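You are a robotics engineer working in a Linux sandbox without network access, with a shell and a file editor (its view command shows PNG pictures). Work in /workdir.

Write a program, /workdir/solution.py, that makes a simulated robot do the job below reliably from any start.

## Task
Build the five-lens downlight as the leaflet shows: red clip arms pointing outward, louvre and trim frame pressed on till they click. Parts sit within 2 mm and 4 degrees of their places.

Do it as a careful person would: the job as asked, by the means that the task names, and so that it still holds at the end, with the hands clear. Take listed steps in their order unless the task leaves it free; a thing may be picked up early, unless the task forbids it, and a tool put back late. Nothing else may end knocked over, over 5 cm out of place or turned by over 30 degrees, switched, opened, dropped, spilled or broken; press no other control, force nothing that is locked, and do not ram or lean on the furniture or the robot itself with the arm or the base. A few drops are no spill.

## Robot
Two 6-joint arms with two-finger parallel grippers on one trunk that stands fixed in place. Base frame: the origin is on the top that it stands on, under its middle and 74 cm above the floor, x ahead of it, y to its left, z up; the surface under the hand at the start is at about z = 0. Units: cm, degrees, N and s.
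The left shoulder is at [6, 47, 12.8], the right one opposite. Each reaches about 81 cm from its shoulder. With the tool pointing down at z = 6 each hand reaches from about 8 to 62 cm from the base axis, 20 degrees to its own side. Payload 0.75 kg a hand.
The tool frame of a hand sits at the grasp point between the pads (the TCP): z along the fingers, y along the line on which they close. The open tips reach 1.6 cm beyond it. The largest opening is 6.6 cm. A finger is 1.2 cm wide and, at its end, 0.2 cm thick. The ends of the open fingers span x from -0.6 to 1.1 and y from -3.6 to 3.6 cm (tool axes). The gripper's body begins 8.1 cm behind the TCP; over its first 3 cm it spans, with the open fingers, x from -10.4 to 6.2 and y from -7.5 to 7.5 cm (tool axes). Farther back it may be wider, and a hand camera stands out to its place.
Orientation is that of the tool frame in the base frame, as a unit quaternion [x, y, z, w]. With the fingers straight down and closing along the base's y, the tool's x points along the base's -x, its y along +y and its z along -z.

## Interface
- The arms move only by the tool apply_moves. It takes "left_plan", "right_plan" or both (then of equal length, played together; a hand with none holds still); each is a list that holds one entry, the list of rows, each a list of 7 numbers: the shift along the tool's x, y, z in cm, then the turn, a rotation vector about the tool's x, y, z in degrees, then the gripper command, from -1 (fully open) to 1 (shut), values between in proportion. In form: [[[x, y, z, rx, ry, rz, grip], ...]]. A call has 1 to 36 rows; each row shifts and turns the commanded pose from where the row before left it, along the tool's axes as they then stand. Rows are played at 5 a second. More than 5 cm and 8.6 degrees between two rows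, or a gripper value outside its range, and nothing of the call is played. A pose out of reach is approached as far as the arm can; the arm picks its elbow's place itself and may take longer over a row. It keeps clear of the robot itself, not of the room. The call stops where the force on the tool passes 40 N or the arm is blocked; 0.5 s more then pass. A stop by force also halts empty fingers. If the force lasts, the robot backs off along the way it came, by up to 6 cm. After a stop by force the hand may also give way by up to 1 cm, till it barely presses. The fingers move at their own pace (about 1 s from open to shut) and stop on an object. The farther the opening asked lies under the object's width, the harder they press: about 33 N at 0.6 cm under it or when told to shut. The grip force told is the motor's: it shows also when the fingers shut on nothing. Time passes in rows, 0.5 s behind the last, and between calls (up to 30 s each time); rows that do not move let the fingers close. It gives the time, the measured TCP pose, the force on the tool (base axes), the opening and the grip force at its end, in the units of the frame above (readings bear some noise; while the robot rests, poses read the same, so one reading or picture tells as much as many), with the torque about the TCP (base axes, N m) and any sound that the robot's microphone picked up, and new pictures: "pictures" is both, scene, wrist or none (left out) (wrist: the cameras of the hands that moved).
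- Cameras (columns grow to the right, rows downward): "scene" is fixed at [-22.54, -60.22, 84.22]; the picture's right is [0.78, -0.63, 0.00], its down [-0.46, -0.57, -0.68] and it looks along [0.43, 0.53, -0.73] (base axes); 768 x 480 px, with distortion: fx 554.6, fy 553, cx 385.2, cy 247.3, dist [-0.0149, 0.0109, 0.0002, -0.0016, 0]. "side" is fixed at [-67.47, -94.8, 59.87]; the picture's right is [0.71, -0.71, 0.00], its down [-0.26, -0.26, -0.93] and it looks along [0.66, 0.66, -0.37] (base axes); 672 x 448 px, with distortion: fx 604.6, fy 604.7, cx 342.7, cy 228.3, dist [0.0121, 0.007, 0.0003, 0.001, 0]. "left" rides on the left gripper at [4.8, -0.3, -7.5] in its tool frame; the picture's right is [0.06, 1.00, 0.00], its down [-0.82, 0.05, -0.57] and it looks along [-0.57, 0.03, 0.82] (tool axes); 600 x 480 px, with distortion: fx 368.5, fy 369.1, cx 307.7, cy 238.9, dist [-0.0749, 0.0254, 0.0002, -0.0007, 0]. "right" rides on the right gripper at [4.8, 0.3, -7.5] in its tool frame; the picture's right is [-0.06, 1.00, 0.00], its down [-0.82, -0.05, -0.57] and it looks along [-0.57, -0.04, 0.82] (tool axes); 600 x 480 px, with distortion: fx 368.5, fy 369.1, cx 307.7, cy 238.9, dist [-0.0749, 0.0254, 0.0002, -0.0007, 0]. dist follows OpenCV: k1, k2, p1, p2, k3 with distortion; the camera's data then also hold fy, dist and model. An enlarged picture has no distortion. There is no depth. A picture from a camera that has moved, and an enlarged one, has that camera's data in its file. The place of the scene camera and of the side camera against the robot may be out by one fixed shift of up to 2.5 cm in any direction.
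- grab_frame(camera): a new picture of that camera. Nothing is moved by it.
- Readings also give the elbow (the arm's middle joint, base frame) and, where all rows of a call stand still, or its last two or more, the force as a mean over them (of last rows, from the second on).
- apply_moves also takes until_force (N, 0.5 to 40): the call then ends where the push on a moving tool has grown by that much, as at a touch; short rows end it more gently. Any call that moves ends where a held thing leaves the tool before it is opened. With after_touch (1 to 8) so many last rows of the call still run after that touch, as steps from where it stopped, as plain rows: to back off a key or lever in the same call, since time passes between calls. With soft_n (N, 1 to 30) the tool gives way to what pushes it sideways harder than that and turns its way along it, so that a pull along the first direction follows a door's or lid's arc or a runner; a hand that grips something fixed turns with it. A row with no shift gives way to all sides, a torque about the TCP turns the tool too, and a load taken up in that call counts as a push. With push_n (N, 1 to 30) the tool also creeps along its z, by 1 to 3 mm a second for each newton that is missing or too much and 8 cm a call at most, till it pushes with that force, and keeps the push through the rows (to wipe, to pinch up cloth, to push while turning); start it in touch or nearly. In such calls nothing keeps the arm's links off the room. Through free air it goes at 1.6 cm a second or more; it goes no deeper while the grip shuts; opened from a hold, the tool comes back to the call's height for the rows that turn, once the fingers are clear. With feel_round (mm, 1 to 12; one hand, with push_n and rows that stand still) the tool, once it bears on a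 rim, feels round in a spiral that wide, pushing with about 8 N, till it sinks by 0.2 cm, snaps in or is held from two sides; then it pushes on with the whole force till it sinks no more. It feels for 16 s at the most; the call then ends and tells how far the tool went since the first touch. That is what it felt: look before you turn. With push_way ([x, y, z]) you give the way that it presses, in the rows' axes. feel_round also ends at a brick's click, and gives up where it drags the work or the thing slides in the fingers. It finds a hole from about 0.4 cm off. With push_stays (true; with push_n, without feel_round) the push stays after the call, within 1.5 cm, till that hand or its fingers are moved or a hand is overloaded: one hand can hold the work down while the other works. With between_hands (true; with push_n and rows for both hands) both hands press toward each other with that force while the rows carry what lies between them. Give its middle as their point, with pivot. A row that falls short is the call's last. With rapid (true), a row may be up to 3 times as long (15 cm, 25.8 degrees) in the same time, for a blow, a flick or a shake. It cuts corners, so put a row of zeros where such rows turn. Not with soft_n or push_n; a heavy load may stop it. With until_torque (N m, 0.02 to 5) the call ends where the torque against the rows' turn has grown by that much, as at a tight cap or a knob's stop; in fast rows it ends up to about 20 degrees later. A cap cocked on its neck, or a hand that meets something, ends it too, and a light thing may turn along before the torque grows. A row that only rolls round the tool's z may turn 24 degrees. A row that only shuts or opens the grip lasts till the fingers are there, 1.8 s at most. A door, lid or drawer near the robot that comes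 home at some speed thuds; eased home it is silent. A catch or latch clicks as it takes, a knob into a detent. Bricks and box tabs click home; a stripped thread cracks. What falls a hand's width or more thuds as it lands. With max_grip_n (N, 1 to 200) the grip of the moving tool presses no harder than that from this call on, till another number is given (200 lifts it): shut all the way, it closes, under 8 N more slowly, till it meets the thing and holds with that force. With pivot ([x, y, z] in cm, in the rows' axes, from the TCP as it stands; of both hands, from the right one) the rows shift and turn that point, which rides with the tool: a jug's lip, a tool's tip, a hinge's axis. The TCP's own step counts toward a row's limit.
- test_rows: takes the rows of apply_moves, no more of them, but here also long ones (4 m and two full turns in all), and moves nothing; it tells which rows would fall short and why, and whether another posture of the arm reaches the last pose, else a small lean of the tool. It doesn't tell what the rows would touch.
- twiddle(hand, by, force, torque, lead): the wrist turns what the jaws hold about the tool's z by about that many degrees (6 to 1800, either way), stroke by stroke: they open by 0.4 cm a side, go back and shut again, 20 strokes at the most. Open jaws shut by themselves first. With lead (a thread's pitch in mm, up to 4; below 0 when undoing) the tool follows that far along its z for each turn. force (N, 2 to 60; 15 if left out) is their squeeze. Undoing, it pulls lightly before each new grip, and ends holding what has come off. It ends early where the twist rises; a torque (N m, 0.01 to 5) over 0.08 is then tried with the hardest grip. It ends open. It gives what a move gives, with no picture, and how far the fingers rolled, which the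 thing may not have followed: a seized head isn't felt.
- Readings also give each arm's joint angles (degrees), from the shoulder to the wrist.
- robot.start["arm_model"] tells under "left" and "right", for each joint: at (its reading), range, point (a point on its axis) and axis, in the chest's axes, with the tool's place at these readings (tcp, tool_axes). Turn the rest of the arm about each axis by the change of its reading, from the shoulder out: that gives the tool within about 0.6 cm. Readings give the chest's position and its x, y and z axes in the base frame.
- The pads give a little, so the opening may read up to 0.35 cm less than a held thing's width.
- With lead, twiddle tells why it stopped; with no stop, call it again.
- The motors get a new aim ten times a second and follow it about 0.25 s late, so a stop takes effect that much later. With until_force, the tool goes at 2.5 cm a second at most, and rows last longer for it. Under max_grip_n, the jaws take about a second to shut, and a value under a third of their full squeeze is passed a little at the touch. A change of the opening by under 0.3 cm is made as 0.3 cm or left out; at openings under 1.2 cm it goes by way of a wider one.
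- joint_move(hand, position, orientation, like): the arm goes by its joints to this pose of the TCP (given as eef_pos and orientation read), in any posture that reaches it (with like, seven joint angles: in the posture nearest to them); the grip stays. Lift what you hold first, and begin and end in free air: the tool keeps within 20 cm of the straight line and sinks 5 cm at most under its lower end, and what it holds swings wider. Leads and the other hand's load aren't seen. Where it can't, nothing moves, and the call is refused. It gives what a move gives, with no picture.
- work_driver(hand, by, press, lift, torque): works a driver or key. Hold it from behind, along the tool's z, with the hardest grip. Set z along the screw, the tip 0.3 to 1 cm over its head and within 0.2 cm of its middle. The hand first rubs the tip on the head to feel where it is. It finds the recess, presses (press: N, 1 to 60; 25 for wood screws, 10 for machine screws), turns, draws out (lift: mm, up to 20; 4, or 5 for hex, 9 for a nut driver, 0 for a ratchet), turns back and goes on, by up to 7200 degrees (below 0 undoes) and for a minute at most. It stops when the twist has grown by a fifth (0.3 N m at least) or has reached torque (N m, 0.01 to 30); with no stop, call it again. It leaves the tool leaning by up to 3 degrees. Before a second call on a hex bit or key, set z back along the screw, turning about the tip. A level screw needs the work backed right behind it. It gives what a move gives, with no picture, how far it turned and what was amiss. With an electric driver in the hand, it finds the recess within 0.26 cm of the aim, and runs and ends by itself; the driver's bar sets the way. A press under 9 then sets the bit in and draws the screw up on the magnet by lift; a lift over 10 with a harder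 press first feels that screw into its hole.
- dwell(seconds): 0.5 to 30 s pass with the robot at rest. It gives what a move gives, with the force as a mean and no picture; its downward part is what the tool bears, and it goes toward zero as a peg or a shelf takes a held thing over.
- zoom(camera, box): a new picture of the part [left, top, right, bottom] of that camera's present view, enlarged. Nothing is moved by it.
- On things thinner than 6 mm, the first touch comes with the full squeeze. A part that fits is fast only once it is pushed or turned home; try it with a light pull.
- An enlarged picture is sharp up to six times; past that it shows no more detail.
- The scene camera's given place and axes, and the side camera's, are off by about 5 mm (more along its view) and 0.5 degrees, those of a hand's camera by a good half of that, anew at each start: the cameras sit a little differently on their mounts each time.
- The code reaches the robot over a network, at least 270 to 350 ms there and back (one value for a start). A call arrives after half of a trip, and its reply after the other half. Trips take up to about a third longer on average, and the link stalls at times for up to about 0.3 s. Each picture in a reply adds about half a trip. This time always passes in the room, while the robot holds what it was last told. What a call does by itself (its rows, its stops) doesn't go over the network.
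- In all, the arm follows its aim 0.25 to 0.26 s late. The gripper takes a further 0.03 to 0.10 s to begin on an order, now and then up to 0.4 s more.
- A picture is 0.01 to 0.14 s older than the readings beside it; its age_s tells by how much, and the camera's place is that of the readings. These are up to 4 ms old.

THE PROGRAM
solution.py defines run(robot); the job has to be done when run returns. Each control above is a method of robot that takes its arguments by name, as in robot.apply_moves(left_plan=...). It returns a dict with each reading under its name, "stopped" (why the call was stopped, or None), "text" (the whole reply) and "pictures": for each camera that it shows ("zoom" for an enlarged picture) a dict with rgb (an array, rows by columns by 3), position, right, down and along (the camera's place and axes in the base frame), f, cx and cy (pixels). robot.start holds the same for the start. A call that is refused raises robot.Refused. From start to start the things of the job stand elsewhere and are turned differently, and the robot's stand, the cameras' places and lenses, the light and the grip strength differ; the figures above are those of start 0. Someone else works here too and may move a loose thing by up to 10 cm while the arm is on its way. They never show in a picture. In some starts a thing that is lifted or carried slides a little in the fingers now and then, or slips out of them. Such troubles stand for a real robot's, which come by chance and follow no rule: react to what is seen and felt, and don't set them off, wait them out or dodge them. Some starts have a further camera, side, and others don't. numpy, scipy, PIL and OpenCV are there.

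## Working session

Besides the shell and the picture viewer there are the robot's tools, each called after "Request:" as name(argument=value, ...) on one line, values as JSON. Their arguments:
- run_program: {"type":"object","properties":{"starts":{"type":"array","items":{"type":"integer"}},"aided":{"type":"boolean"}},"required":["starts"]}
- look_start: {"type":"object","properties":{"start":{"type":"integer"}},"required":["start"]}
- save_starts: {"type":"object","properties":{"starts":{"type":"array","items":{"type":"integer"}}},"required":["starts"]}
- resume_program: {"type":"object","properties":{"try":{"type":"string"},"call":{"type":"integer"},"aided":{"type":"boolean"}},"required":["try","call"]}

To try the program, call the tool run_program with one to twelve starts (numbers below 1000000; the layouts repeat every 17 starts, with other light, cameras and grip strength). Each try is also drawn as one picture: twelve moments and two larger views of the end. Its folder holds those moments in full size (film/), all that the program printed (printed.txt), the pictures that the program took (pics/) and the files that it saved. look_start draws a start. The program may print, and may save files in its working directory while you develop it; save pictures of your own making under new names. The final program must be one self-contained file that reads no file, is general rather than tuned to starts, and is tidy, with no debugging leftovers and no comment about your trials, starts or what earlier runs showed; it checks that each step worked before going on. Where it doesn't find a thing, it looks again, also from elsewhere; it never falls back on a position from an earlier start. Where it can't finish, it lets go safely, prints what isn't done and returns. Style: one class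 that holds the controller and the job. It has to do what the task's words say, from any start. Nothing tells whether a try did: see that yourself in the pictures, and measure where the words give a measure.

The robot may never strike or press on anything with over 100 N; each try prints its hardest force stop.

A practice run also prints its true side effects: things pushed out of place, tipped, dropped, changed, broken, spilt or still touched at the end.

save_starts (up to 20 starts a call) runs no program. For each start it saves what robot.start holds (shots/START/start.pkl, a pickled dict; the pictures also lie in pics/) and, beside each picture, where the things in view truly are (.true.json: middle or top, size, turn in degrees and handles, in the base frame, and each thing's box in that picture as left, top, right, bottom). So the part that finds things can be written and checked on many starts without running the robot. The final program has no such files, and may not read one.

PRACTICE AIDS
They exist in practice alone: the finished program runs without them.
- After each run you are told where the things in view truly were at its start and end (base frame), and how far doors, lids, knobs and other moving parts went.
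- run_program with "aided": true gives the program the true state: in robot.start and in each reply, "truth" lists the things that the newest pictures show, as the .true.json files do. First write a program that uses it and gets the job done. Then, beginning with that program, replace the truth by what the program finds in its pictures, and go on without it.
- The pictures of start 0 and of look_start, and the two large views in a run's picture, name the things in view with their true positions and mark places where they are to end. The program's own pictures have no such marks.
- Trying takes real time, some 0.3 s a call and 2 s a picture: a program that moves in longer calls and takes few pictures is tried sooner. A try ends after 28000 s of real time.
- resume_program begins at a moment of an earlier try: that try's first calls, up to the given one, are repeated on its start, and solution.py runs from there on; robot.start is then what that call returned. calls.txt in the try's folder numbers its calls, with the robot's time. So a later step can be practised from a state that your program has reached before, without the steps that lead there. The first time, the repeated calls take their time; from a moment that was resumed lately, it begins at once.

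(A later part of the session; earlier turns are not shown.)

```bash
cd /workdir && cat dev/src/f_sight.py; grep -n "SETBACK" -B6 runs/041_start102/log.txt | cut -c1-200 | head -80
```

```text
    # ---- seeing

    def grab(self, hand):
        """A picture from a hand's camera, with the readings that go with it."""
        self.play(hand, [], pictures="wrist")
        return self.state["pictures"][hand]

    def calibrate(self, hand):
        """Find from the look of the fingertips where the camera sits on the hand."""
        picture = self.grab(hand)
        mount, gap = inv(self.pose(hand)) @ camera_pose(picture), self.gap(hand)
        view = masked(make_view(picture, mount), [finger_corners(gap, side, 3.2, 7.2) for side in SIDES])
        guesses = variants(view, np.eye(4), depths=np.linspace(-0.09, 0.09, 7))
        fingers = finger_shape(gap, 0.05)
        found = locate(view, fingers, guesses, 27, keep=5, spread=(1.0, 0.7))
        found = fit(view, fingers, found.pose, spread=(1.0, 0.7))
        self.mount[hand] = inv(found.pose) @ mount if found.support > 0.5 else mount
        self.log("calibrate", round(found.support, 2), seen_from(np.eye(4), found.pose))
        return found.support > 0.8

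    def view(self, hand, picture, load=False):
        """A hand's picture without what the robot hides.  With load, the fingertips and
        what they hold stay in."""
        pose, gap, part = self.pose(hand), self.gap(hand), self.held[hand]
        view = make_view(picture, pose @ self.mount[hand])
        view = masked(view, [carry(pose, finger_corners(gap + wider, side, low, 7.2)) for side in SIDES
                             for wider, low in ((0, 3 * load), (1, 3), (3, 4))], 3)
        if part and not load:
            view = masked(view, [carry(pose @ part.in_hand, shape_of(part.kind).corners)], 7)
        return view

    def look(self, hand):
        return self.view(hand, self.grab(hand))

    def holder(self):
        return next((hand for hand in HANDS if self.held[hand]), None)

    def known(self, kind):
        """The things of a kind that are known and not yet fitted."""
        return [thing for thing in self.things if thing.kind == kind and thing.seat is None]

    def kit(self):
        """The pose of the kitting board, or None if it has not been seen."""
        return next((thing.pose for thing in self.known("kit")), None)

    def assembly(self):
        return [thing for thing in self.things if thing.kind == "body" or thing.seat is not None]

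    def shape(self, thing):
        return self.product if thing.kind == "body" else shape_of(thing.kind)

    def neighbours(self, thing):
        """Shapes and poses of the things that may show beside or in front of a thing."""
        return [(self.shape(other), other.pose) for other in self.things
                if other is not thing and other.seat is None and other.kind != "leaflet"
                and other not in self.held.values() and norm((other.pose - thing.pose)[:2, 3])
                < self.shape(other).high[0] + self.shape(thing).high[0] + 2]

    def note(self, kind, pose, thing=None):
        """Record where a thing is.  What is fitted to the body goes with it."""
        if thing is None and kind not in SMALL:
            thing = self.body if kind == "body" else next(iter(self.known(kind)), None)
        thing = thing or Thing(kind, pose)
        if thing not in self.things:
            self.things.append(thing)
        thing.pose = pose
        if kind == "body":
            for part in self.things:
                if part.seat is not None:
                    part.pose = pose @ part.seat
        return thing

    def note_fit(self, kind, pose, found):
        """Record where a long thing is, and how well the picture has matched it."""
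        thing = self.note(kind, pose)
        thing.evidence = max(found.support * found.share, thing.evidence - 0.03)
        return thing

    def level(self, hand, fits):
        """Learn a hand's joint offsets from fits of things that lie flat on the table."""
        doubt = self.doubt[hand] + np.diag([0.05, 0.1, 0.1, 0.25, 0.25, 0.2]) ** 2
        rates, change = jacobian(hand, self.joints(hand)), np.zeros(6)
        for found in fits:
            lever = (found.pose - self.pose(hand))[:3, 3]
            effect = np.vstack([rates[2] + np.radians(np.cross(rates[3:].T, lever)[:, 2]), rates[3:5]])
            flat = standing(*found.pose[:2, 3], heading_of(found.pose))
            miss = between(found.pose, flat)[2:5] - effect @ change
            noise = 4 * found.covariance[2:5, 2:5] + np.diag([0.15, 0.8, 0.8]) ** 2
            weight = inv(effect @ doubt @ effect.T + noise)
            if miss @ weight @ miss < 16:
                gain = doubt @ effect.T @ weight
                change, doubt = change + gain @ miss, doubt - gain @ effect @ doubt
        self.doubt[hand] = doubt
        self.offsets[hand], self.aim[hand] = self.offsets[hand] + change, self.aim[hand] + change

    def find_leaflet(self, view, guesses):
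        found = locate(view, shape_of("leaflet"), guesses, 27, keep=5, spread=(3, 2))
        if found.support > 0.5 and found.share > 0.2:
            pose = grounded(view, found.pose, 0.0)
            for leaflet in self.known("leaflet"):
                pose = moved(leaflet.pose, 0.4 * between(leaflet.pose, pose))
            self.note("leaflet", pose)

    def table_view(self, hand, picture, spare=0.0):
        """A hand's picture without the robot and the leaflet, which is taken larger by the share spare."""
        solids = [box(-1, 1, -1, 1, -1, 1) * 0.8 * ball[3] + ball[:3] for ball in MAST_BALLS[:10]]
        solids += [carry(leaflet.pose, shape_of("leaflet").corners * (1 + spare)) for leaflet in self.known("leaflet")]
        return masked(self.view(hand, picture), solids)

    def sight(self, view, kind, kit=None, height=0.0):
        """The best fit of a long thing, where it is known to be or anywhere else, or None."""
        shape = self.product if kind == "body" else shape_of(kind)
        under = [] if kit is None else [(shape_of("kit"), kit)]
        facing = [np.ones(3), -np.ones(3)] if kind == "kit" or kind in TOPPLED else [self.body.pose[:3, X]]
        fits = find_long(view, shape, kit, under, height, facing)
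        for thing in self.known(kind):
            fits = [found for found in fits if found.support * found.share > thing.evidence - 0.15
                    or norm((found.pose - thing.pose)[:2, 3]) < 14]
            found = locate(view, shape, variants(view, thing.pose, (-2, 0, 2)), 21, under, keep=2, spread=(1.0, 2.0))
            if found.support > 0.65 and found.share > (0.15 if kind == "kit" else 0.45):
                fits.append(found)
        return max(fits, key=lambda found: found.support + 0.2 * found.share, default=None)

    def sight_fallen(self, view, kind):
        """The kind and the fit of a long thing, which may have toppled."""
        best = self.sight(view, kind)
        least = max(best.support + 0.03, 0.7) if best else 0.7
        for other in [other for other in TOPPLED if upright(other) == kind and kind in self.fallen]:
            found = self.sight(view, other)
            if found and found.support > least:
                kind, best, least = other, found, found.support + 0.03
        return kind, best

    def take_stock(self, hand):
        """Look through a hand's camera and bring the list of things up to date.  Returns
        those that were seen."""
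        picture = self.grab(hand)
        view, before = self.table_view(hand, picture, 0.1), self.pose(hand)
        taken = [upright(thing.kind) for thing in self.things if thing.seat is not None or thing in self.held.values()]
        fits = [self.sight_fallen(view, kind) for kind in ("kit", "body", "carrier", "louvre", "trim")
                if kind not in taken]
        fits = {kind: found for kind, found in fits if found}
        self.level(hand, fits.values())
        seen = []
        for kind, found in fits.items():
            pose = self.pose(hand) @ inv(before) @ found.pose
            if kind == "body" and self.body.seen_by:
                if norm(between(self.body.pose, pose) / [1, 1, 2, 9, 9, 4]) < 2.5:
                    pose = self.body.pose
                else:
                    self.body.seen_by = None
            self.things = [thing for thing in self.things if thing.kind == kind or upright(thing.kind) != upright(kind)]
            self.fallen.discard(kind)
            seen.append(self.note_fit(kind, pose, found))

        view = self.view(hand, picture)
        for leaflet in self.known("leaflet"):
            if shows(view, carry(leaflet.pose, np.linspace([0, -21, 0], [0, 21, 0], 20))).mean() > 0.4:
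                self.find_leaflet(view, variants(view, leaflet.pose, (-4, 0, 4), slides=(-3, 0, 3)))
        view = self.table_view(hand, picture)
        if "board" not in taken:
            found = self.sight(view, "board", self.kit(), 1.5)
            seen += [self.note_fit("board", found.pose, found)] if found else []
        view = masked(view, [carry(part.pose, shape_of(part.kind).corners) for part in self.assembly()
                             if not self.carried(part)], 2)
        for kind in SMALL:
            seen += self.note_small(view, kind) if self.free_seats(kind) else []
        self.things = [thing for thing in self.things if thing in seen or not self.gone(view, thing)]
        return seen

    def gone(self, view, thing):
        """Whether a view shows the place of a loose part that it has no fit for, and no sign of it."""
        if thing.kind not in SEATS or thing.seat is not None or self.carried(thing):
            return False
        place = carry(thing.pose, part_balls(thing.kind)[:, None, :3] + box(-1, 1, -1, 1, 0, 0))
        return shows(view, place).mean() > 0.9 and not (thing.kind in SMALL and any(
            norm(mark - mark_of(thing.kind, thing.pose)) < 2.5 for mark in self.marks(view, thing.kind)))

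    def marks(self, view, kind):
        """Places where a view may show the mark of a loose lens or clip."""
        large = [thing for thing in self.things if not self.carried(thing)
                 and (thing.kind not in (kind, "kit", "leaflet", "lens") or thing.seat is not None)]
        for score, mark in spot(view, MARKS[kind][0], [0], 24, self.kit()):
            x, y = mark[:2, 3]
            covered = any((planes @ inv(thing.pose) @ [x, y, thing.pose[2, 3] + 0.1, 1]).max() < 0.3
                          for thing in large for planes in bounds_of(thing.kind))
            if score > 0.35 and not covered:
                yield mark[:2, 3]

    def note_small(self, view, kind):
        """Record the loose lenses or clips that a view shows, and return them."""
        seen = []
        for x, y in self.marks(view, kind):
            found = find_small(view, kind, x, y, self.kit())
            if found.support < {"lens": 0.66, "clip": 0.5}[kind] or found.share < 0.7:
                continue
            distance = {thing: norm(mark_of(kind, thing.pose) - mark_of(kind, found.pose))
                        for thing in self.known(kind) if thing not in self.held.values()}
            if all(distance[thing] > 1.5 for thing in seen):
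                near = [thing for thing in distance if distance[thing] < 3.5 and thing not in seen]
                seen.append(self.note(kind, found.pose, min(near, key=distance.get, default=None)))
        return seen

    def track(self, view, thing, reach=15, steady=False):
        """Fit a thing close to where it is expected.  With steady, its height is well known."""
        guesses = variants(view, thing.pose, (-2, 0, 2), (0,) if steady else (-0.03, 0, 0.03))
        swing = 0.7 if thing.kind == "lens" else 2.0 if steady else 3.0  # a lens's outline hides its tilt
        found = locate(view, self.shape(thing), guesses, reach, self.neighbours(thing), keep=2,
                       spread=(1.0, swing), firm=np.array([0, 0, 0.2]) if steady else None)
        self.log("  track", thing.kind, round(found.support, 2), seen_from(thing.pose, found.pose))
        if (found.support < (0.38 if thing is self.body else 0.45)
                or steady and abs((found.pose - thing.pose)[2, 3]) > 0.9):
            raise Setback(f"the {thing.kind} is not where it was")
        return found.pose

    def follow(self, view, thing, reach=15):
        """Note where a view shows a thing now.  It is lost if that is not close to where it was."""
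        try:
            self.note(thing.kind, self.track(view, thing, reach), thing)
        except Setback:
            self.lose(thing)
            raise

    def dropped(self, hand):
        return self.held[hand] and self.gap(hand) < WIDTH[self.held[hand].kind] - 0.6

    def check_hold(self, hand, picture, strict=True, margin=0.18):
        """See how the hand holds its part.  Returns whether the part has slid in the fingers, which
        is believed if it makes the picture match better by margin."""
        part, pose = self.held[hand], self.pose(hand)
        if self.dropped(hand):
            raise Setback(f"the {part.kind} is not in the fingers")
        view, shape, before = self.view(hand, picture, load=True), self.shape(part), pose @ part.in_hand
        others = [(finger_shape(max(self.gap(hand), WIDTH[part.kind]) + 0.08, 9), pose)] + [
            (self.shape(thing), thing.pose) for thing in self.things
            if thing is not part and thing.seat is None and norm((thing.pose - pose)[:2, 3]) < 40]
        found = kept = fit(view, shape, before, others, reaches=(3, 2), spread=(0.01, 0.1))
        if kept.support < 0.88 - margin:
            found = find_held(view, part, shape, pose, others)
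            self.log("    refit", round(found.support, 2), seen_from(before, found.pose))
            if found.support < kept.support + min(margin, 0.5 * kept.support):
                found = kept
        self.log("  hold", round(kept.support, 2), round(found.support, 2), seen_from(before, found.pose))
        if found.support < (0.22 if part.kind == "lens" else 0.45):
            part.misses += 1
            if strict:
                raise Setback(f"the {part.kind} is not seen in the fingers")
            return False
        part.in_hand = inv(pose) @ found.pose
        return norm(between(before, found.pose) / [1, 1, 1, 10, 10, 10]) > 0.15

    # ---- searching

    def vantages(self, hand, target, distance, steep=10, across=False):
        """Hand poses from which the camera sees the pose target, the most convenient first.
        The line of sight should be steep degrees off the vertical.  With across, the target's
        length should lie across the picture, above the fingertips."""
        angles = np.array(list(product(range(0, 360, 15), (-5, 10, 20, 30, 40, 50, 60))), float)
        slant = target @ turn(Z, angles[:, 0]) @ turn(Y, angles[:, 1])
        poses = slant @ shift(z=distance) @ turn(Y, -12 if across else -20) @ shift(-4.4, 0, -9.15)
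        joints = posture(hand, poses)
        room = self.arm_room(hand, joints, self.load_balls(hand), floor=4.0)
        sight = carry(slant, np.array([[0, 0, z] for z in np.linspace(4, distance, 12)]))
        hidden = (norm(sight[:, :, None] - MAST_BALLS[:, :3], axis=-1) < MAST_BALLS[:, 3]).any((1, 2))
        cost = (np.abs(np.nan_to_num(joints) - self.joints(hand)).max(1) / 6 + 40 * hidden
                + np.abs(angles[:, 1] - steep) * (1 + (steep > 30)) - 2 * np.minimum(room, 4)
                + across * 60 * np.cos(np.radians(angles[:, 0])) ** 2)
        return [poses[i] for i in np.argsort(cost) if room[i] > 1]

    def face(self, hand, target, distance, steep=10, across=False, anew=False):
        """Bring a hand's camera to where it sees target.  Returns whether that worked."""
        self.make_way_for(hand)
        if not self.held[hand]:
            self.opening[hand] = FULL_GAP
        poses = [pose for pose in self.vantages(hand, target, distance, steep, across)
                 if not anew or norm(between(self.pose(hand), pose)[3:]) > 22]
        return any(self.travel(hand, pose) for pose in poses[:3])

    def hints(self, kinds):
        """Places where the scene camera shows something like these parts."""
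        for hand in HANDS:
            self.park(hand)
        picture = self.robot.grab_frame(camera="scene")["pictures"]["scene"]
        view, places = make_view(picture, camera_pose(picture)), []
        for kind in kinds:
            shape, headings = (MARKS[kind][0], [0]) if kind in SMALL else (shape_of(kind), np.arange(0, 180, 6))
            spots = [pose[:2, 3] for score, pose in spot(view, shape, headings, 20, self.kit()) if score > 0.3]
            places += [place for place in spots if self.clearance(np.array([[*place, 1, 0]]), floor=-9) > 4][:3]
        return places

    def missing(self, wanted):
        there = [upright(thing.kind) for thing in self.things if thing.seat is None]
        return [kind for kind in dict.fromkeys(wanted) if there.count(kind) < wanted.count(kind)]

    def search(self, wanted, near=()):
        """Look until the wanted kinds of part are known: near the given places, where the
        scene camera hints, and then all over the table."""
        def places():
            yield from near
            yield from self.hints(self.missing(wanted))
            for side, x, y in product(SIDES, (45, 25, 5), (42, 24, 6)):
                yield np.array([x, side * y]) + self.random.uniform(-3, 3, 2)

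        for x, y in places() if self.missing(wanted) else ():
            hand = min(HANDS, key=lambda hand: abs(SHOULDER[hand][Y] - y) + 30 * bool(self.held[hand]))
            if self.face(hand, shift(x, y), 34):
                self.take_stock(hand)
            if not self.missing(wanted):
                break
        return not self.missing(wanted)

    def survey(self):
        """Find the leaflet, calibrate both hands and look the table over."""
        picture = self.state["pictures"]["scene"]
        self.find_leaflet(make_view(picture, camera_pose(picture)), [
            standing(*place) for place in product(range(25, 60, 10), range(-20, 21, 10), range(-14, 15, 7))])
        for hand in HANDS:
            for pose in (PARKED[hand], shift(-4) @ PARKED[hand] @ turn(Z, 30), PARKED[hand] @ turn(Z, -30)):
                self.travel(hand, pose)
                if self.calibrate(hand):
                    break
        self.look_round()

    def look_round(self):
        for hand, side in zip(HANDS[::-1], SIDES[::-1]):
            for x, y in ((34, 30), (14, 26), (8, 8), (30, 6)):
                if self.face(hand, shift(x, side * y), 42):
                    self.take_stock(hand)
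198-377 1469s     refit 0.69 [ 0.05 -0.    0.1   0.22 -1.38  0.21]
199-377 1469s   hold 0.58 0.58 [ 0.  0.  0. -0. -0.  0.]
200-377 1469s   track body 0.73 [-0.13  0.02  0.03 -0.87  0.35  0.07]
201-377 1469s two sides [-0.13  0.02  0.03 -0.87  0.35  0.07]
202-387 1483s     refit 0.58 [ 0.03 -0.01  0.21 -0.2   0.4   0.42]
203-387 1483s   hold 0.44 0.44 [-0.    0.    0.   -0.   -0.01  0.  ]
204:387 1483s SETBACK the clip is not seen in the fingers
--
222-414 1526s lowered [-0.09 -0.08  0.49 -1.74  8.03  0.93]
223-420 1538s inspect 0.66
224-420 1538s judge clip 0.68 1.0 [ 0.08 -0.01  0.01  1.41  2.79 -0.12]
225-420 1538s == add clip
226-420 1538s fetch clip left 21.5 [26.08 26.4   1.79]
227-423 1543s   track clip 0.0 [-0.82  1.36 -1.24 -0.    0.    2.  ]
228:423 1543s SETBACK the clip is not where it was
```

```bash
cd /workdir && cat dev/src/e_motion.py
```

```text
# ------------------------------------------------------------- controller and job

SIDE_WALL, FRONT_WALL = 57.5, 64.0  # the arms keep inside these
MAST_BALLS = np.array([[0, 0, 2.5, 6.0]] + [[-0.27 * z, 0, z, 3.8] for z in range(8, 70, 4)])
FOOT_BALLS = np.array([[x, y, z, r] for x, y, _ in SHOULDER.values() for z, r in ((0, 8), (12, 8.5))])
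PARKED = {"left": standing(32, 44, 180, 22), "right": standing(32, -47, 180, 22)}
SITE_BALLS = np.array([[x, 0, 2, 3.2 if abs(x) < 8 else 2.0] for x in range(-10, 11, 2)])
APPROACH = 9.0  # a part is first looked at from this far above its grasp
PLAY = 1.3  # the fingers open this much wider than the part
HOVER = 3.0  # a part is lined up this far above its seat
AWAY = {"left": np.array([-0.5, -1, 0]), "right": np.array([-0.5, 1, 0])}  # where reach runs out
HOPELESS = 100  # moves that cost this much are not tried


def pauses(kind):
    """Where a held part pauses on its way into a seat, far enough aside for the camera to see
    the body below it."""
    aside = 2.0 + 0.75 * WIDTH[kind]
    first = shift(-5, 1.5 * aside) if kind == "clip" else shift(0, aside)
    return first @ shift(z=HOVER + 3.5), shift(0, aside, HOVER), shift(0, -aside, HOVER)


@dataclass(eq=False)
class Thing:
    """Something on the table.  A part has a pose in the hand while it is held, and
    a seat in the body's frame once it is fitted."""
    kind: str
    pose: np.ndarray
    in_hand: np.ndarray = None
    seat: np.ndarray = None
    fast: bool = False  # whether it has clicked
    seen_by: str = None  # the hand that has last seen it from close by
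    evidence: float = 0.0  # how well a picture has matched it where it is
    misses: int = 0  # failed attempts to fit it with its present grasp


class Setback(Exception):
    """An attempt went wrong in a way that another attempt may put right."""


class Downlight:
    """Drives the two arms and builds the downlight step by step."""

    def __init__(self, robot):
        self.robot = robot
        self.state = robot.start
        self.random = np.random.default_rng(0)
        self.offsets = {hand: np.zeros(6) for hand in HANDS}  # true joint angles less read ones
        self.doubt = {hand: np.diag([0.5, 0.6, 0.8, 2.5, 2.5, 3.0]) ** 2 for hand in HANDS}
        self.aim = {hand: self.joints(hand) for hand in HANDS}  # commanded joint angles
        self.slack = {hand: np.zeros(6) for hand in HANDS}
        self.aim_known = {hand: False for hand in HANDS}
        self.opening = {hand: FULL_GAP for hand in HANDS}
        self.mount = {}
        self.held = {hand: None for hand in HANDS}
        self.clicks = 0  # how many have been heard
        self.balked = []  # (hand, posture, penalty, spread) of moves that have gone wrong
        self.things = []
        self.body = Thing("body", np.eye(4))
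        self.site = np.eye(4)  # where the body is to stand
        self.last_seen = []  # where to look first for something that has gone missing
        self.fallen = set()  # the kinds of part that may have toppled
        self.mislaid = False  # whether a part that has gone missing may lie on the body
        self.product = shape_of("body")  # the body with all that has been fitted to it

    # ---- readings

    def joints(self, hand):
        tool = shift(*self.state[f"{hand}_eef_pos"])
        tool[:3, :3] = Rotation.from_quat(self.state[f"{hand}_orientation"]).as_matrix()
        return posture(hand, tool @ TOOL_TO_PINCH, reached=True) + self.offsets[hand]

    def pose(self, hand):
        return hand_pose(hand, self.joints(hand))

    def gap(self, hand):
        return self.state[f"{hand}_finger_gap"]

    def bearing(self, hand):
        """Whether the hand rests on something, by more force than friction could account for."""
        return self.state[f"{hand}_wrist_force"][Z] > 22

    # ---- moving

    def rows(self, hand, postures):
        commands = np.array([self.aim[hand], *postures]) - self.offsets[hand]
        tools = hand_pose(hand, commands) @ inv(TOOL_TO_PINCH)
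        grip = 1 - 2 * self.opening[hand] / FULL_GAP
        return [[*map(float, seen_from(a, b)), grip] for a, b in zip(tools, tools[1:])]

    def play(self, hand, postures, rest=1, **options):
        """Lead the command through postures.  Returns False if the call was cut short."""
        postures = list(postures)
        postures += [postures[-1] if postures else self.aim[hand]] * rest
        for first in range(0, len(postures), 36):
            batch = postures[first:first + 36]
            lag = self.aim[hand] - self.joints(hand)
            plan = {f"{hand}_plan": [self.rows(hand, batch)]}
            try:
                self.state = self.robot.apply_moves(**plan, **options)
            except self.robot.Refused as refusal:
                raise Setback("a move was refused") from refusal
            self.clicks += bool(re.search("heard:.*(snap|click)", self.state["text"]))
            if self.state["stopped"] or "out of reach" in self.state["text"]:
                self.aim[hand], self.slack[hand] = self.joints(hand), np.zeros(6)
                self.aim_known[hand] = False
                return False
            self.aim[hand] = batch[-1]
            taken_up = batch[-1] - self.joints(hand) - lag
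            self.slack[hand] = np.clip(self.slack[hand] + taken_up, -DEAD_BAND, DEAD_BAND)
        return True

    def reset_aim(self, hand):
        """Command the pose that the hand has, since rows only ever add to the command."""
        joints = self.joints(hand)
        try:
            self.state = self.robot.joint_move(hand=hand, position=self.state[f"{hand}_eef_pos"],
                                               orientation=self.state[f"{hand}_orientation"])
        except self.robot.Refused:
            return
        self.aim[hand], self.aim_known[hand] = joints, True

    def lead(self, hand, change):
        """What each joint's command needs in addition to get over its friction."""
        share = np.clip(np.abs(change) / [0.04, 0.08, 0.08, 0.08, 0.08, 0.12], 0, 1) ** 2
        return share * (DEAD_BAND * np.sign(change) - self.slack[hand]) * [1, 1, 1, 0, 0, 1]

    def glide(self, hand, goal, pace=1.5, rest=1, **options):
        """Move the measured pose along a straight line to goal, pace cm to a row."""
        here = self.pose(hand)
        step = between(here, goal)
        count = int(max(norm(step[:3]) / pace, norm(step[3:]) / (3 * pace))) + 1
        line = np.array([moved(here, step * n / count) for n in range(1, count + 1)])
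        changes = posture(hand, line) - self.joints(hand)
        if np.isnan(changes).any() or np.abs(np.diff(changes, axis=0, prepend=0)).max() > 30:
            return False
        return self.play(hand, self.aim[hand] + self.lead(hand, changes[-1]) + changes, rest, **options)

    def nudge(self, hand, error):
        """One small move that takes out an error, above all in x, y and heading."""
        weights = np.array([30, 30, 10, 1, 1, 5.0])
        rates = jacobian(hand, self.joints(hand)) * weights[:, None]
        change = np.linalg.solve(rates.T @ rates + np.diag([1, 8, 4, 1, 1, 0.2]), rates.T @ (weights * error))
        return self.play(hand, [self.aim[hand] + self.lead(hand, change) + change * [1, 1, 1, 0.8, 0.8, 1]])

    def settle(self, hand, goal, within=0.06, tries=8):
        """Nudge the hand until it rests on goal.  Returns whether it does."""
        for _ in range(tries):
            error = between(self.pose(hand), goal)
            if norm(error[:2]) < within and np.all(
                    np.abs(error[2:]) < np.array([0.0, 0.7, 0.7, 0.1]) + 2 * within):
                return True
            error[2:5] -= np.clip(error[2:5], [-0.04, -0.4, -0.4], [0.04, 0.4, 0.4])
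            before = self.aim[hand]
            if norm(error[:3]) > 2 or norm(error[3:]) > 6 or not self.nudge(hand, error):
                return False
            if self.bearing(hand):
                self.play(hand, [before])
                return False
        return False

    def reach(self, hand, goal, within=0.15, pace=1.5):
        """Glide to goal and settle there."""
        if not self.glide(hand, goal, pace):
            raise Setback("the arm was stopped")
        self.settle(hand, goal, within)
        if norm(between(self.pose(hand), goal)[:3]) > 0.3 + 2 * within:
            raise Setback("the arm fell short")

    def set_opening(self, hand, opening):
        self.opening[hand] = float(np.clip(opening, 0, FULL_GAP))
        self.play(hand, [], rest=2)

    # ---- keeping clear

    def carried(self, thing):
        return (thing if thing.seat is None else self.body) in self.held.values()

    def clearance(self, balls, ignore=(), floor=0.0):
        """Least distance from balls to the table and the things on it."""
        centres, radii = balls[..., :3], balls[..., 3]
        room = centres[..., 2] - floor
        for thing in self.things:
            if thing not in ignore and not self.carried(thing):
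                for planes in bounds_of(thing.kind):
                    planes = planes @ inv(thing.pose)
                    room = np.minimum(room, (centres @ planes[:, :3].T + planes[:, 3]).max(-1))
        return (room - radii).min(-1)

    def arm_room(self, hand, joints, extra=None, ignore=(), floor=0.0, other_parked=False):
        """Least distance from an arm to the room, the things and the rest of the robot."""
        result = np.full(joints.shape[:-1], -9.0)
        possible = joint_room(hand, joints - self.offsets[hand]) >= 0
        balls = arm_balls(hand, joints[possible], extra)
        other = HANDS[hand == "left"]
        other_joints = posture(other, PARKED[other]) if other_parked else self.joints(other)
        trunk = np.vstack([MAST_BALLS, arm_balls(other, other_joints, finger_balls(5)[::8])])
        room = self.clearance(balls, ignore, floor)
        room = np.minimum(room, ([FRONT_WALL, SIDE_WALL] - balls[..., :2] - balls[..., 3:]).min((-1, -2)))
        for mine, fixed in ((balls, trunk), (balls[..., len(UPPER_ARM_BALLS) + 1:, :], FOOT_BALLS)):
            square = ((mine[..., :3] ** 2).sum(-1)[..., None] + (fixed[:, :3] ** 2).sum(-1)
                      - 2 * mine[..., :3] @ fixed[:, :3].T)
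            apart = np.sqrt(np.maximum(square, 0)) - mine[..., 3:] - fixed[:, 3]
            room = np.minimum(room, apart.min((-1, -2)))
        result[possible] = room
        return result

    def load_balls(self, hand):
        """Balls round the fingertips and round what they hold, with a margin."""
        balls = np.array([[0, side * self.gap(hand) / 2, z, 1.5] for side in SIDES for z in (1, 5)])
        part = self.held[hand]
        return np.vstack([balls, placed_balls(part.in_hand, part_balls(part.kind))]) if part else balls

    def routes(self, hand, start, end):
        """Lists of postures that lead clear of everything from start to end, shortest first."""
        extra = self.load_balls(hand)

        def room(joints):
            return self.arm_room(hand, joints, extra, floor=2.5)

        def clear(a, b):
            line = room(np.linspace(a, b, int(np.abs(b - a).max() / 3) + 3))
            return line.min() >= min(0.5, line[0] - 0.3, line[-1] - 0.3)

        start = np.clip(start, *(np.add(limit[hand], self.offsets[hand]) + margin
                                 for limit, margin in ((JOINT_LOW, 0.01), (JOINT_HIGH, -0.01))))
        if clear(start, end):
            yield [end]
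        middle = (start + end) / 2
        for size in (8, 20, 40):
            detours = middle + self.random.normal(size=(120, 6)) * size * [1, 1, 1, 0.6, 0.6, 2]
            detours = detours[room(detours) > 2]
            for via in detours[np.argsort(norm(detours - middle, axis=1))][:25]:
                if clear(start, via) and clear(via, end):
                    yield [via, end]
        for _ in range(150):
            vias = np.array([start, end]) + self.random.normal(size=(2, 6)) * [15, 20, 25, 10, 20, 30]
            if room(vias).min() > 2 and clear(start, vias[0]) and clear(*vias) and clear(vias[1], end):
                yield [*vias, end]

    @staticmethod
    def path(hand, corners, pace):
        """Postures along straight joint moves, with the hand no more than pace cm apart."""
        postures = []
        for a, b in zip(corners, corners[1:]):
            time = np.linspace(0, 1, 41)
            line = hand_pose(hand, a + (b - a) * time[:, None])
            steps = np.array([between(p, q) for p, q in zip(line, line[1:])])
            cost = np.maximum((norm(steps[:, :3], axis=1) + 0.03 * norm(steps[:, 3:], axis=1)) / pace,
                              norm(steps[:, 3:], axis=1) / 7.5)
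            total = np.r_[0, np.cumsum(cost + 1e-6)]
            marks = np.cumsum([0.4, 0.7] + [1.0] * int(max(total[-1] - 1, 0)) + [0.7, 0.35])
            share = np.interp(marks / marks[-1] * total[-1], total, time)
            postures += list(a + (b - a) * share[:, None])
        return postures

    def passable(self, hand, postures):
        """Whether the robot's own check lets the hand follow postures."""
        stride = len(postures) // 35 + 1
        rows = self.rows(hand, postures[::-1][::stride][::-1])
        try:
            return "fall short" not in self.robot.test_rows(**{f"{hand}_plan": [rows]})["text"]
        except self.robot.Refused:
            return False

    def travel(self, hand, goal):
        """Bring the hand through free air to goal.  Returns whether it got there."""
        if not self.aim_known[hand]:
            self.reset_aim(hand)
        start, end = self.aim[hand], posture(hand, goal)
        if joint_room(hand, end - self.offsets[hand]) < 0:
            return False
        for _, route in zip(range(6), self.routes(hand, start, end)):
            postures = self.path(hand, [start, *route], 3.0 if self.held[hand] else 4.5)
            if self.passable(hand, postures):
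                if not self.play(hand, postures, rest=2):
                    return False
                last = end - [start, *route][-2]
                self.slack[hand] = np.where(np.abs(last) > 2, DEAD_BAND * np.sign(last), self.slack[hand])
                return True
        return False

    def park(self, hand):
        there = norm(between(self.pose(hand), PARKED[hand]) / [1, 1, 1, 3, 3, 3]) < 6
        return there or self.travel(hand, PARKED[hand])

    def make_way_for(self, hand):
        if not self.park(HANDS[hand == "left"]):
            raise Setback("the other arm could not make way")
```

```bash
cd /workdir && for d in runs/039_* runs/037_* runs/04*; do awk -v d=$d '/== add/{k=$NF} k=="clip" && / hold /{printf "%s ", $5} END{print " " d}' $d/log.txt; done | cut -c1-220; sed -n 190,235p runs/041_start102/log.txt | cut -c1-140
```

```text
0.72 0.73 0.7 0.64 0.71 0.58 0.6 0.6 0.5 0.64 0.74 0.76 0.74 0.68 0.7 0.61 0.65 0.61 0.58 0.54  runs/039_start100
0.73 0.64 0.67 0.66 0.62 0.6 0.69 0.69 0.7 0.67 0.67 0.72 0.62 0.7  runs/039_start101
0.74 0.67 0.68 0.57 0.61 0.52 0.43 0.57 0.6 0.52 0.45 0.64 0.71 0.7 0.71 0.69 0.62 0.65  runs/039_start102
0.69 0.7 0.66 0.58 0.64 0.67 0.57 0.68 0.69 0.68 0.68 0.67 0.6 0.56  runs/039_start103
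0.71 0.71 0.71 0.68 0.58 0.7 0.72 0.63 0.61 0.63 0.51 0.64 0.57 0.62 0.56 0.69 0.67 0.67  runs/039_start105
0.73 0.73 0.72 0.64 0.63 0.64 0.59 0.72 0.7 0.69 0.74 0.68 0.7 0.74 0.66 0.64  runs/039_start83
0.72 0.67 0.69 0.68 0.59 0.55 0.65 0.56 0.74 0.71 0.72 0.71 0.6 0.74  runs/039_start85
0.77 0.7 0.7 0.75 0.56 0.59 0.66 0.69 0.55 0.65 0.65 0.62 0.55 0.71  runs/039_start95
0.67 0.67 0.69 0.72 0.7 0.68 0.69 0.63 0.59 0.58  runs/039_start96
0.71 0.68 0.71 0.69 0.63 0.69 0.72 0.66 0.68 0.7 0.72 0.68 0.64 0.69 0.51 0.66  runs/039_start97
0.72 0.72 0.73 0.75 0.52 0.66 0.69 0.7 0.72 0.57 0.62 0.65 0.59 0.74  runs/039_start98
0.74 0.71 0.71 0.71 0.6 0.6 0.69 0.66 0.7 0.67 0.7 0.7 0.66 0.59 0.75 0.74 0.69 0.64 0.65 0.67 0.54 0.59  runs/039_start99
0.72 0.68 0.72 0.61 0.63 0.62 0.53 0.66 0.65 0.67 0.72 0.66 0.67 0.62 0.61 0.61  runs/037_start82
0.73 0.64 0.68 0.66 0.69 0.66 0.58 0.74 0.73 0.72 0.76 0.7 0.7 0.66 0.63 0.64  runs/037_start83
0.71 0.64 0.66 0.69 0.64 0.67 0.69 0.64 0.67 0.67 0.59 0.5 0.66 0.66 0.68 0.6 0.52  runs/037_start84
 runs/037_start85
0.71 0.52 0.72 0.71 0.73 0.75 0.63 0.58 0.74 0.68 0.75 0.64 0.62 0.71 0.76 0.68 0.62 0.63 0.67 0.58 0.6  runs/037_start86
0.69 0.72 0.72 0.69 0.61 0.51 0.68 0.66 0.63 0.68 0.6 0.54 0.53 0.68 0.67 0.67 0.56 0.58  runs/037_start88
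0.72 0.67 0.66 0.69 0.5 0.53 0.72 0.64 0.64 0.65 0.57 0.68  runs/037_start89
0.69 0.66 0.67 0.64 0.49 0.61 0.7 0.63 0.72 0.63 0.65 0.65 0.57 0.58  runs/037_start90
0.71 0.68 0.63 0.66 0.52 0.61 0.72 0.72 0.69 0.64 0.68 0.67 0.62 0.58  runs/037_start91
0.67 0.69 0.65 0.7 0.53 0.52 0.74 0.73 0.59 0.6 0.64 0.63 0.62 0.68 0.69 0.69 0.69 0.7 0.64  runs/037_start92
0.68 0.61 0.56 0.61 0.56 0.55 0.7 0.71 0.74 0.69 0.68 0.69 0.57 0.56  runs/037_start93
0.72 0.66 0.69 0.69 0.57 0.68 0.67 0.65 0.7 0.67 0.67 0.69 0.61 0.57  runs/037_start94
0.6 0.43 0.67 0.7 0.67 0.52 0.53 0.61 0.51 0.49  runs/040_start96
0.72 0.58 0.61 0.58 0.44 0.61 0.61 0.64 0.54 0.63 0.69 0.63 0.63 0.67 0.54 0.62  runs/041_start102
370 1455s   hold 0.45 0.72 [-0.08 -0.   -0.08 -0.41  2.77 -1.36]
370 1455s in hand [ 0.22  0.01 -0.34  0.46 -7.35  1.35] 1.5
373 1461s     refit 0.69 [ 0.05  0.    0.1   0.25 -1.2   0.03]
373 1461s   hold 0.58 0.58 [ 0.  0.  0. -0. -0.  0.]
373 1461s   track body 0.75 [ 0.1   0.32 -0.09  1.05 -0.12 -0.34]
375 1465s     refit 0.69 [ 0.04 -0.    0.11 -0.31 -1.03  0.02]
375 1465s   hold 0.61 0.61 [-0.    0.    0.   -0.   -0.01  0.  ]
375 1465s   track body 0.77 [-0.04 -0.1  -0.12  0.44 -0.67  0.18]
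377 1469s     refit 0.69 [ 0.05 -0.    0.1   0.22 -1.38  0.21]
377 1469s   hold 0.58 0.58 [ 0.  0.  0. -0. -0.  0.]
377 1469s   track body 0.73 [-0.13  0.02  0.03 -0.87  0.35  0.07]
377 1469s two sides [-0.13  0.02  0.03 -0.87  0.35  0.07]
387 1483s     refit 0.58 [ 0.03 -0.01  0.21 -0.2   0.4   0.42]
387 1483s   hold 0.44 0.44 [-0.    0.    0.   -0.   -0.01  0.  ]
387 1483s SETBACK the clip is not seen in the fingers
388 1486s == add clip
388 1486s in hand [ 0.21  0.01 -0.34  0.47 -7.34  1.34] 1.5
391 1494s     refit 0.73 [ 0.02 -0.01  0.1  -0.19  0.02  0.53]
391 1494s   hold 0.61 0.61 [ 0.    0.01  0.   -0.01  0.    0.03]
391 1494s   track body 0.72 [-0.26  0.32  0.09  0.37  0.61 -0.4 ]
393 1497s     refit 0.71 [ 0.01 -0.01  0.09 -0.22  0.19  0.57]
393 1497s   hold 0.61 0.61 [ 0.    0.    0.   -0.01 -0.    0.03]
393 1497s   track body 0.67 [ 0.09 -0.   -0.19 -0.62  0.39  0.03]
395 1501s     refit 0.73 [ 0.01 -0.02  0.07 -0.29  0.26  0.65]
395 1501s   hold 0.64 0.64 [ 0.    0.    0.   -0.   -0.    0.03]
395 1501s   track body 0.73 [ 0.07 -0.02  0.03  1.1  -0.14  0.49]
395 1501s two sides [ 0.07 -0.02  0.03  1.1  -0.14  0.49]
406 1516s     refit 0.63 [ 0.02 -0.03  0.07 -0.45 -0.38  0.8 ]
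406 1516s   hold 0.54 0.54 [ 0.    0.    0.   -0.   -0.    0.03]
406 1516s entry [-0.04 -0.1  -1.75 -0.27 -0.04  0.  ]
414 1526s     refit 0.63 [-0.04 -0.03  0.39 -1.05  7.78  0.96]
414 1526s   hold 0.5 0.63 [-0.04 -0.03  0.39 -1.05  7.78  0.96]
414 1526s lowered [-0.09 -0.08  0.49 -1.74  8.03  0.93]
420 1538s inspect 0.66
420 1538s judge clip 0.68 1.0 [ 0.08 -0.01  0.01  1.41  2.79 -0.12]
420 1538s == add clip
420 1538s fetch clip left 21.5 [26.08 26.4   1.79]
423 1543s   track clip 0.0 [-0.82  1.36 -1.24 -0.    0.    2.  ]
423 1543s SETBACK the clip is not where it was
424 1546s == add clip
427 1551s fetch clip left -0.3 [32.16 13.7   1.69]
431 1558s grasp [ 0.12  0.   -0.45  0.    0.    0.  ]
434 1564s   track clip 0.76 [-0.06 -0.01  0.02  0.3  -2.06 -0.18]
436 1567s   track clip 0.74 [-0.02  0.03  0.   -0.33  0.19  0.09]
445 1579s     refit 0.69 [ 0.02 -0.01  0.02 -0.51  0.    0.54]
445 1579s   hold 0.62 0.69 [ 0.02 -0.01  0.02 -0.51  0.    0.54]
```

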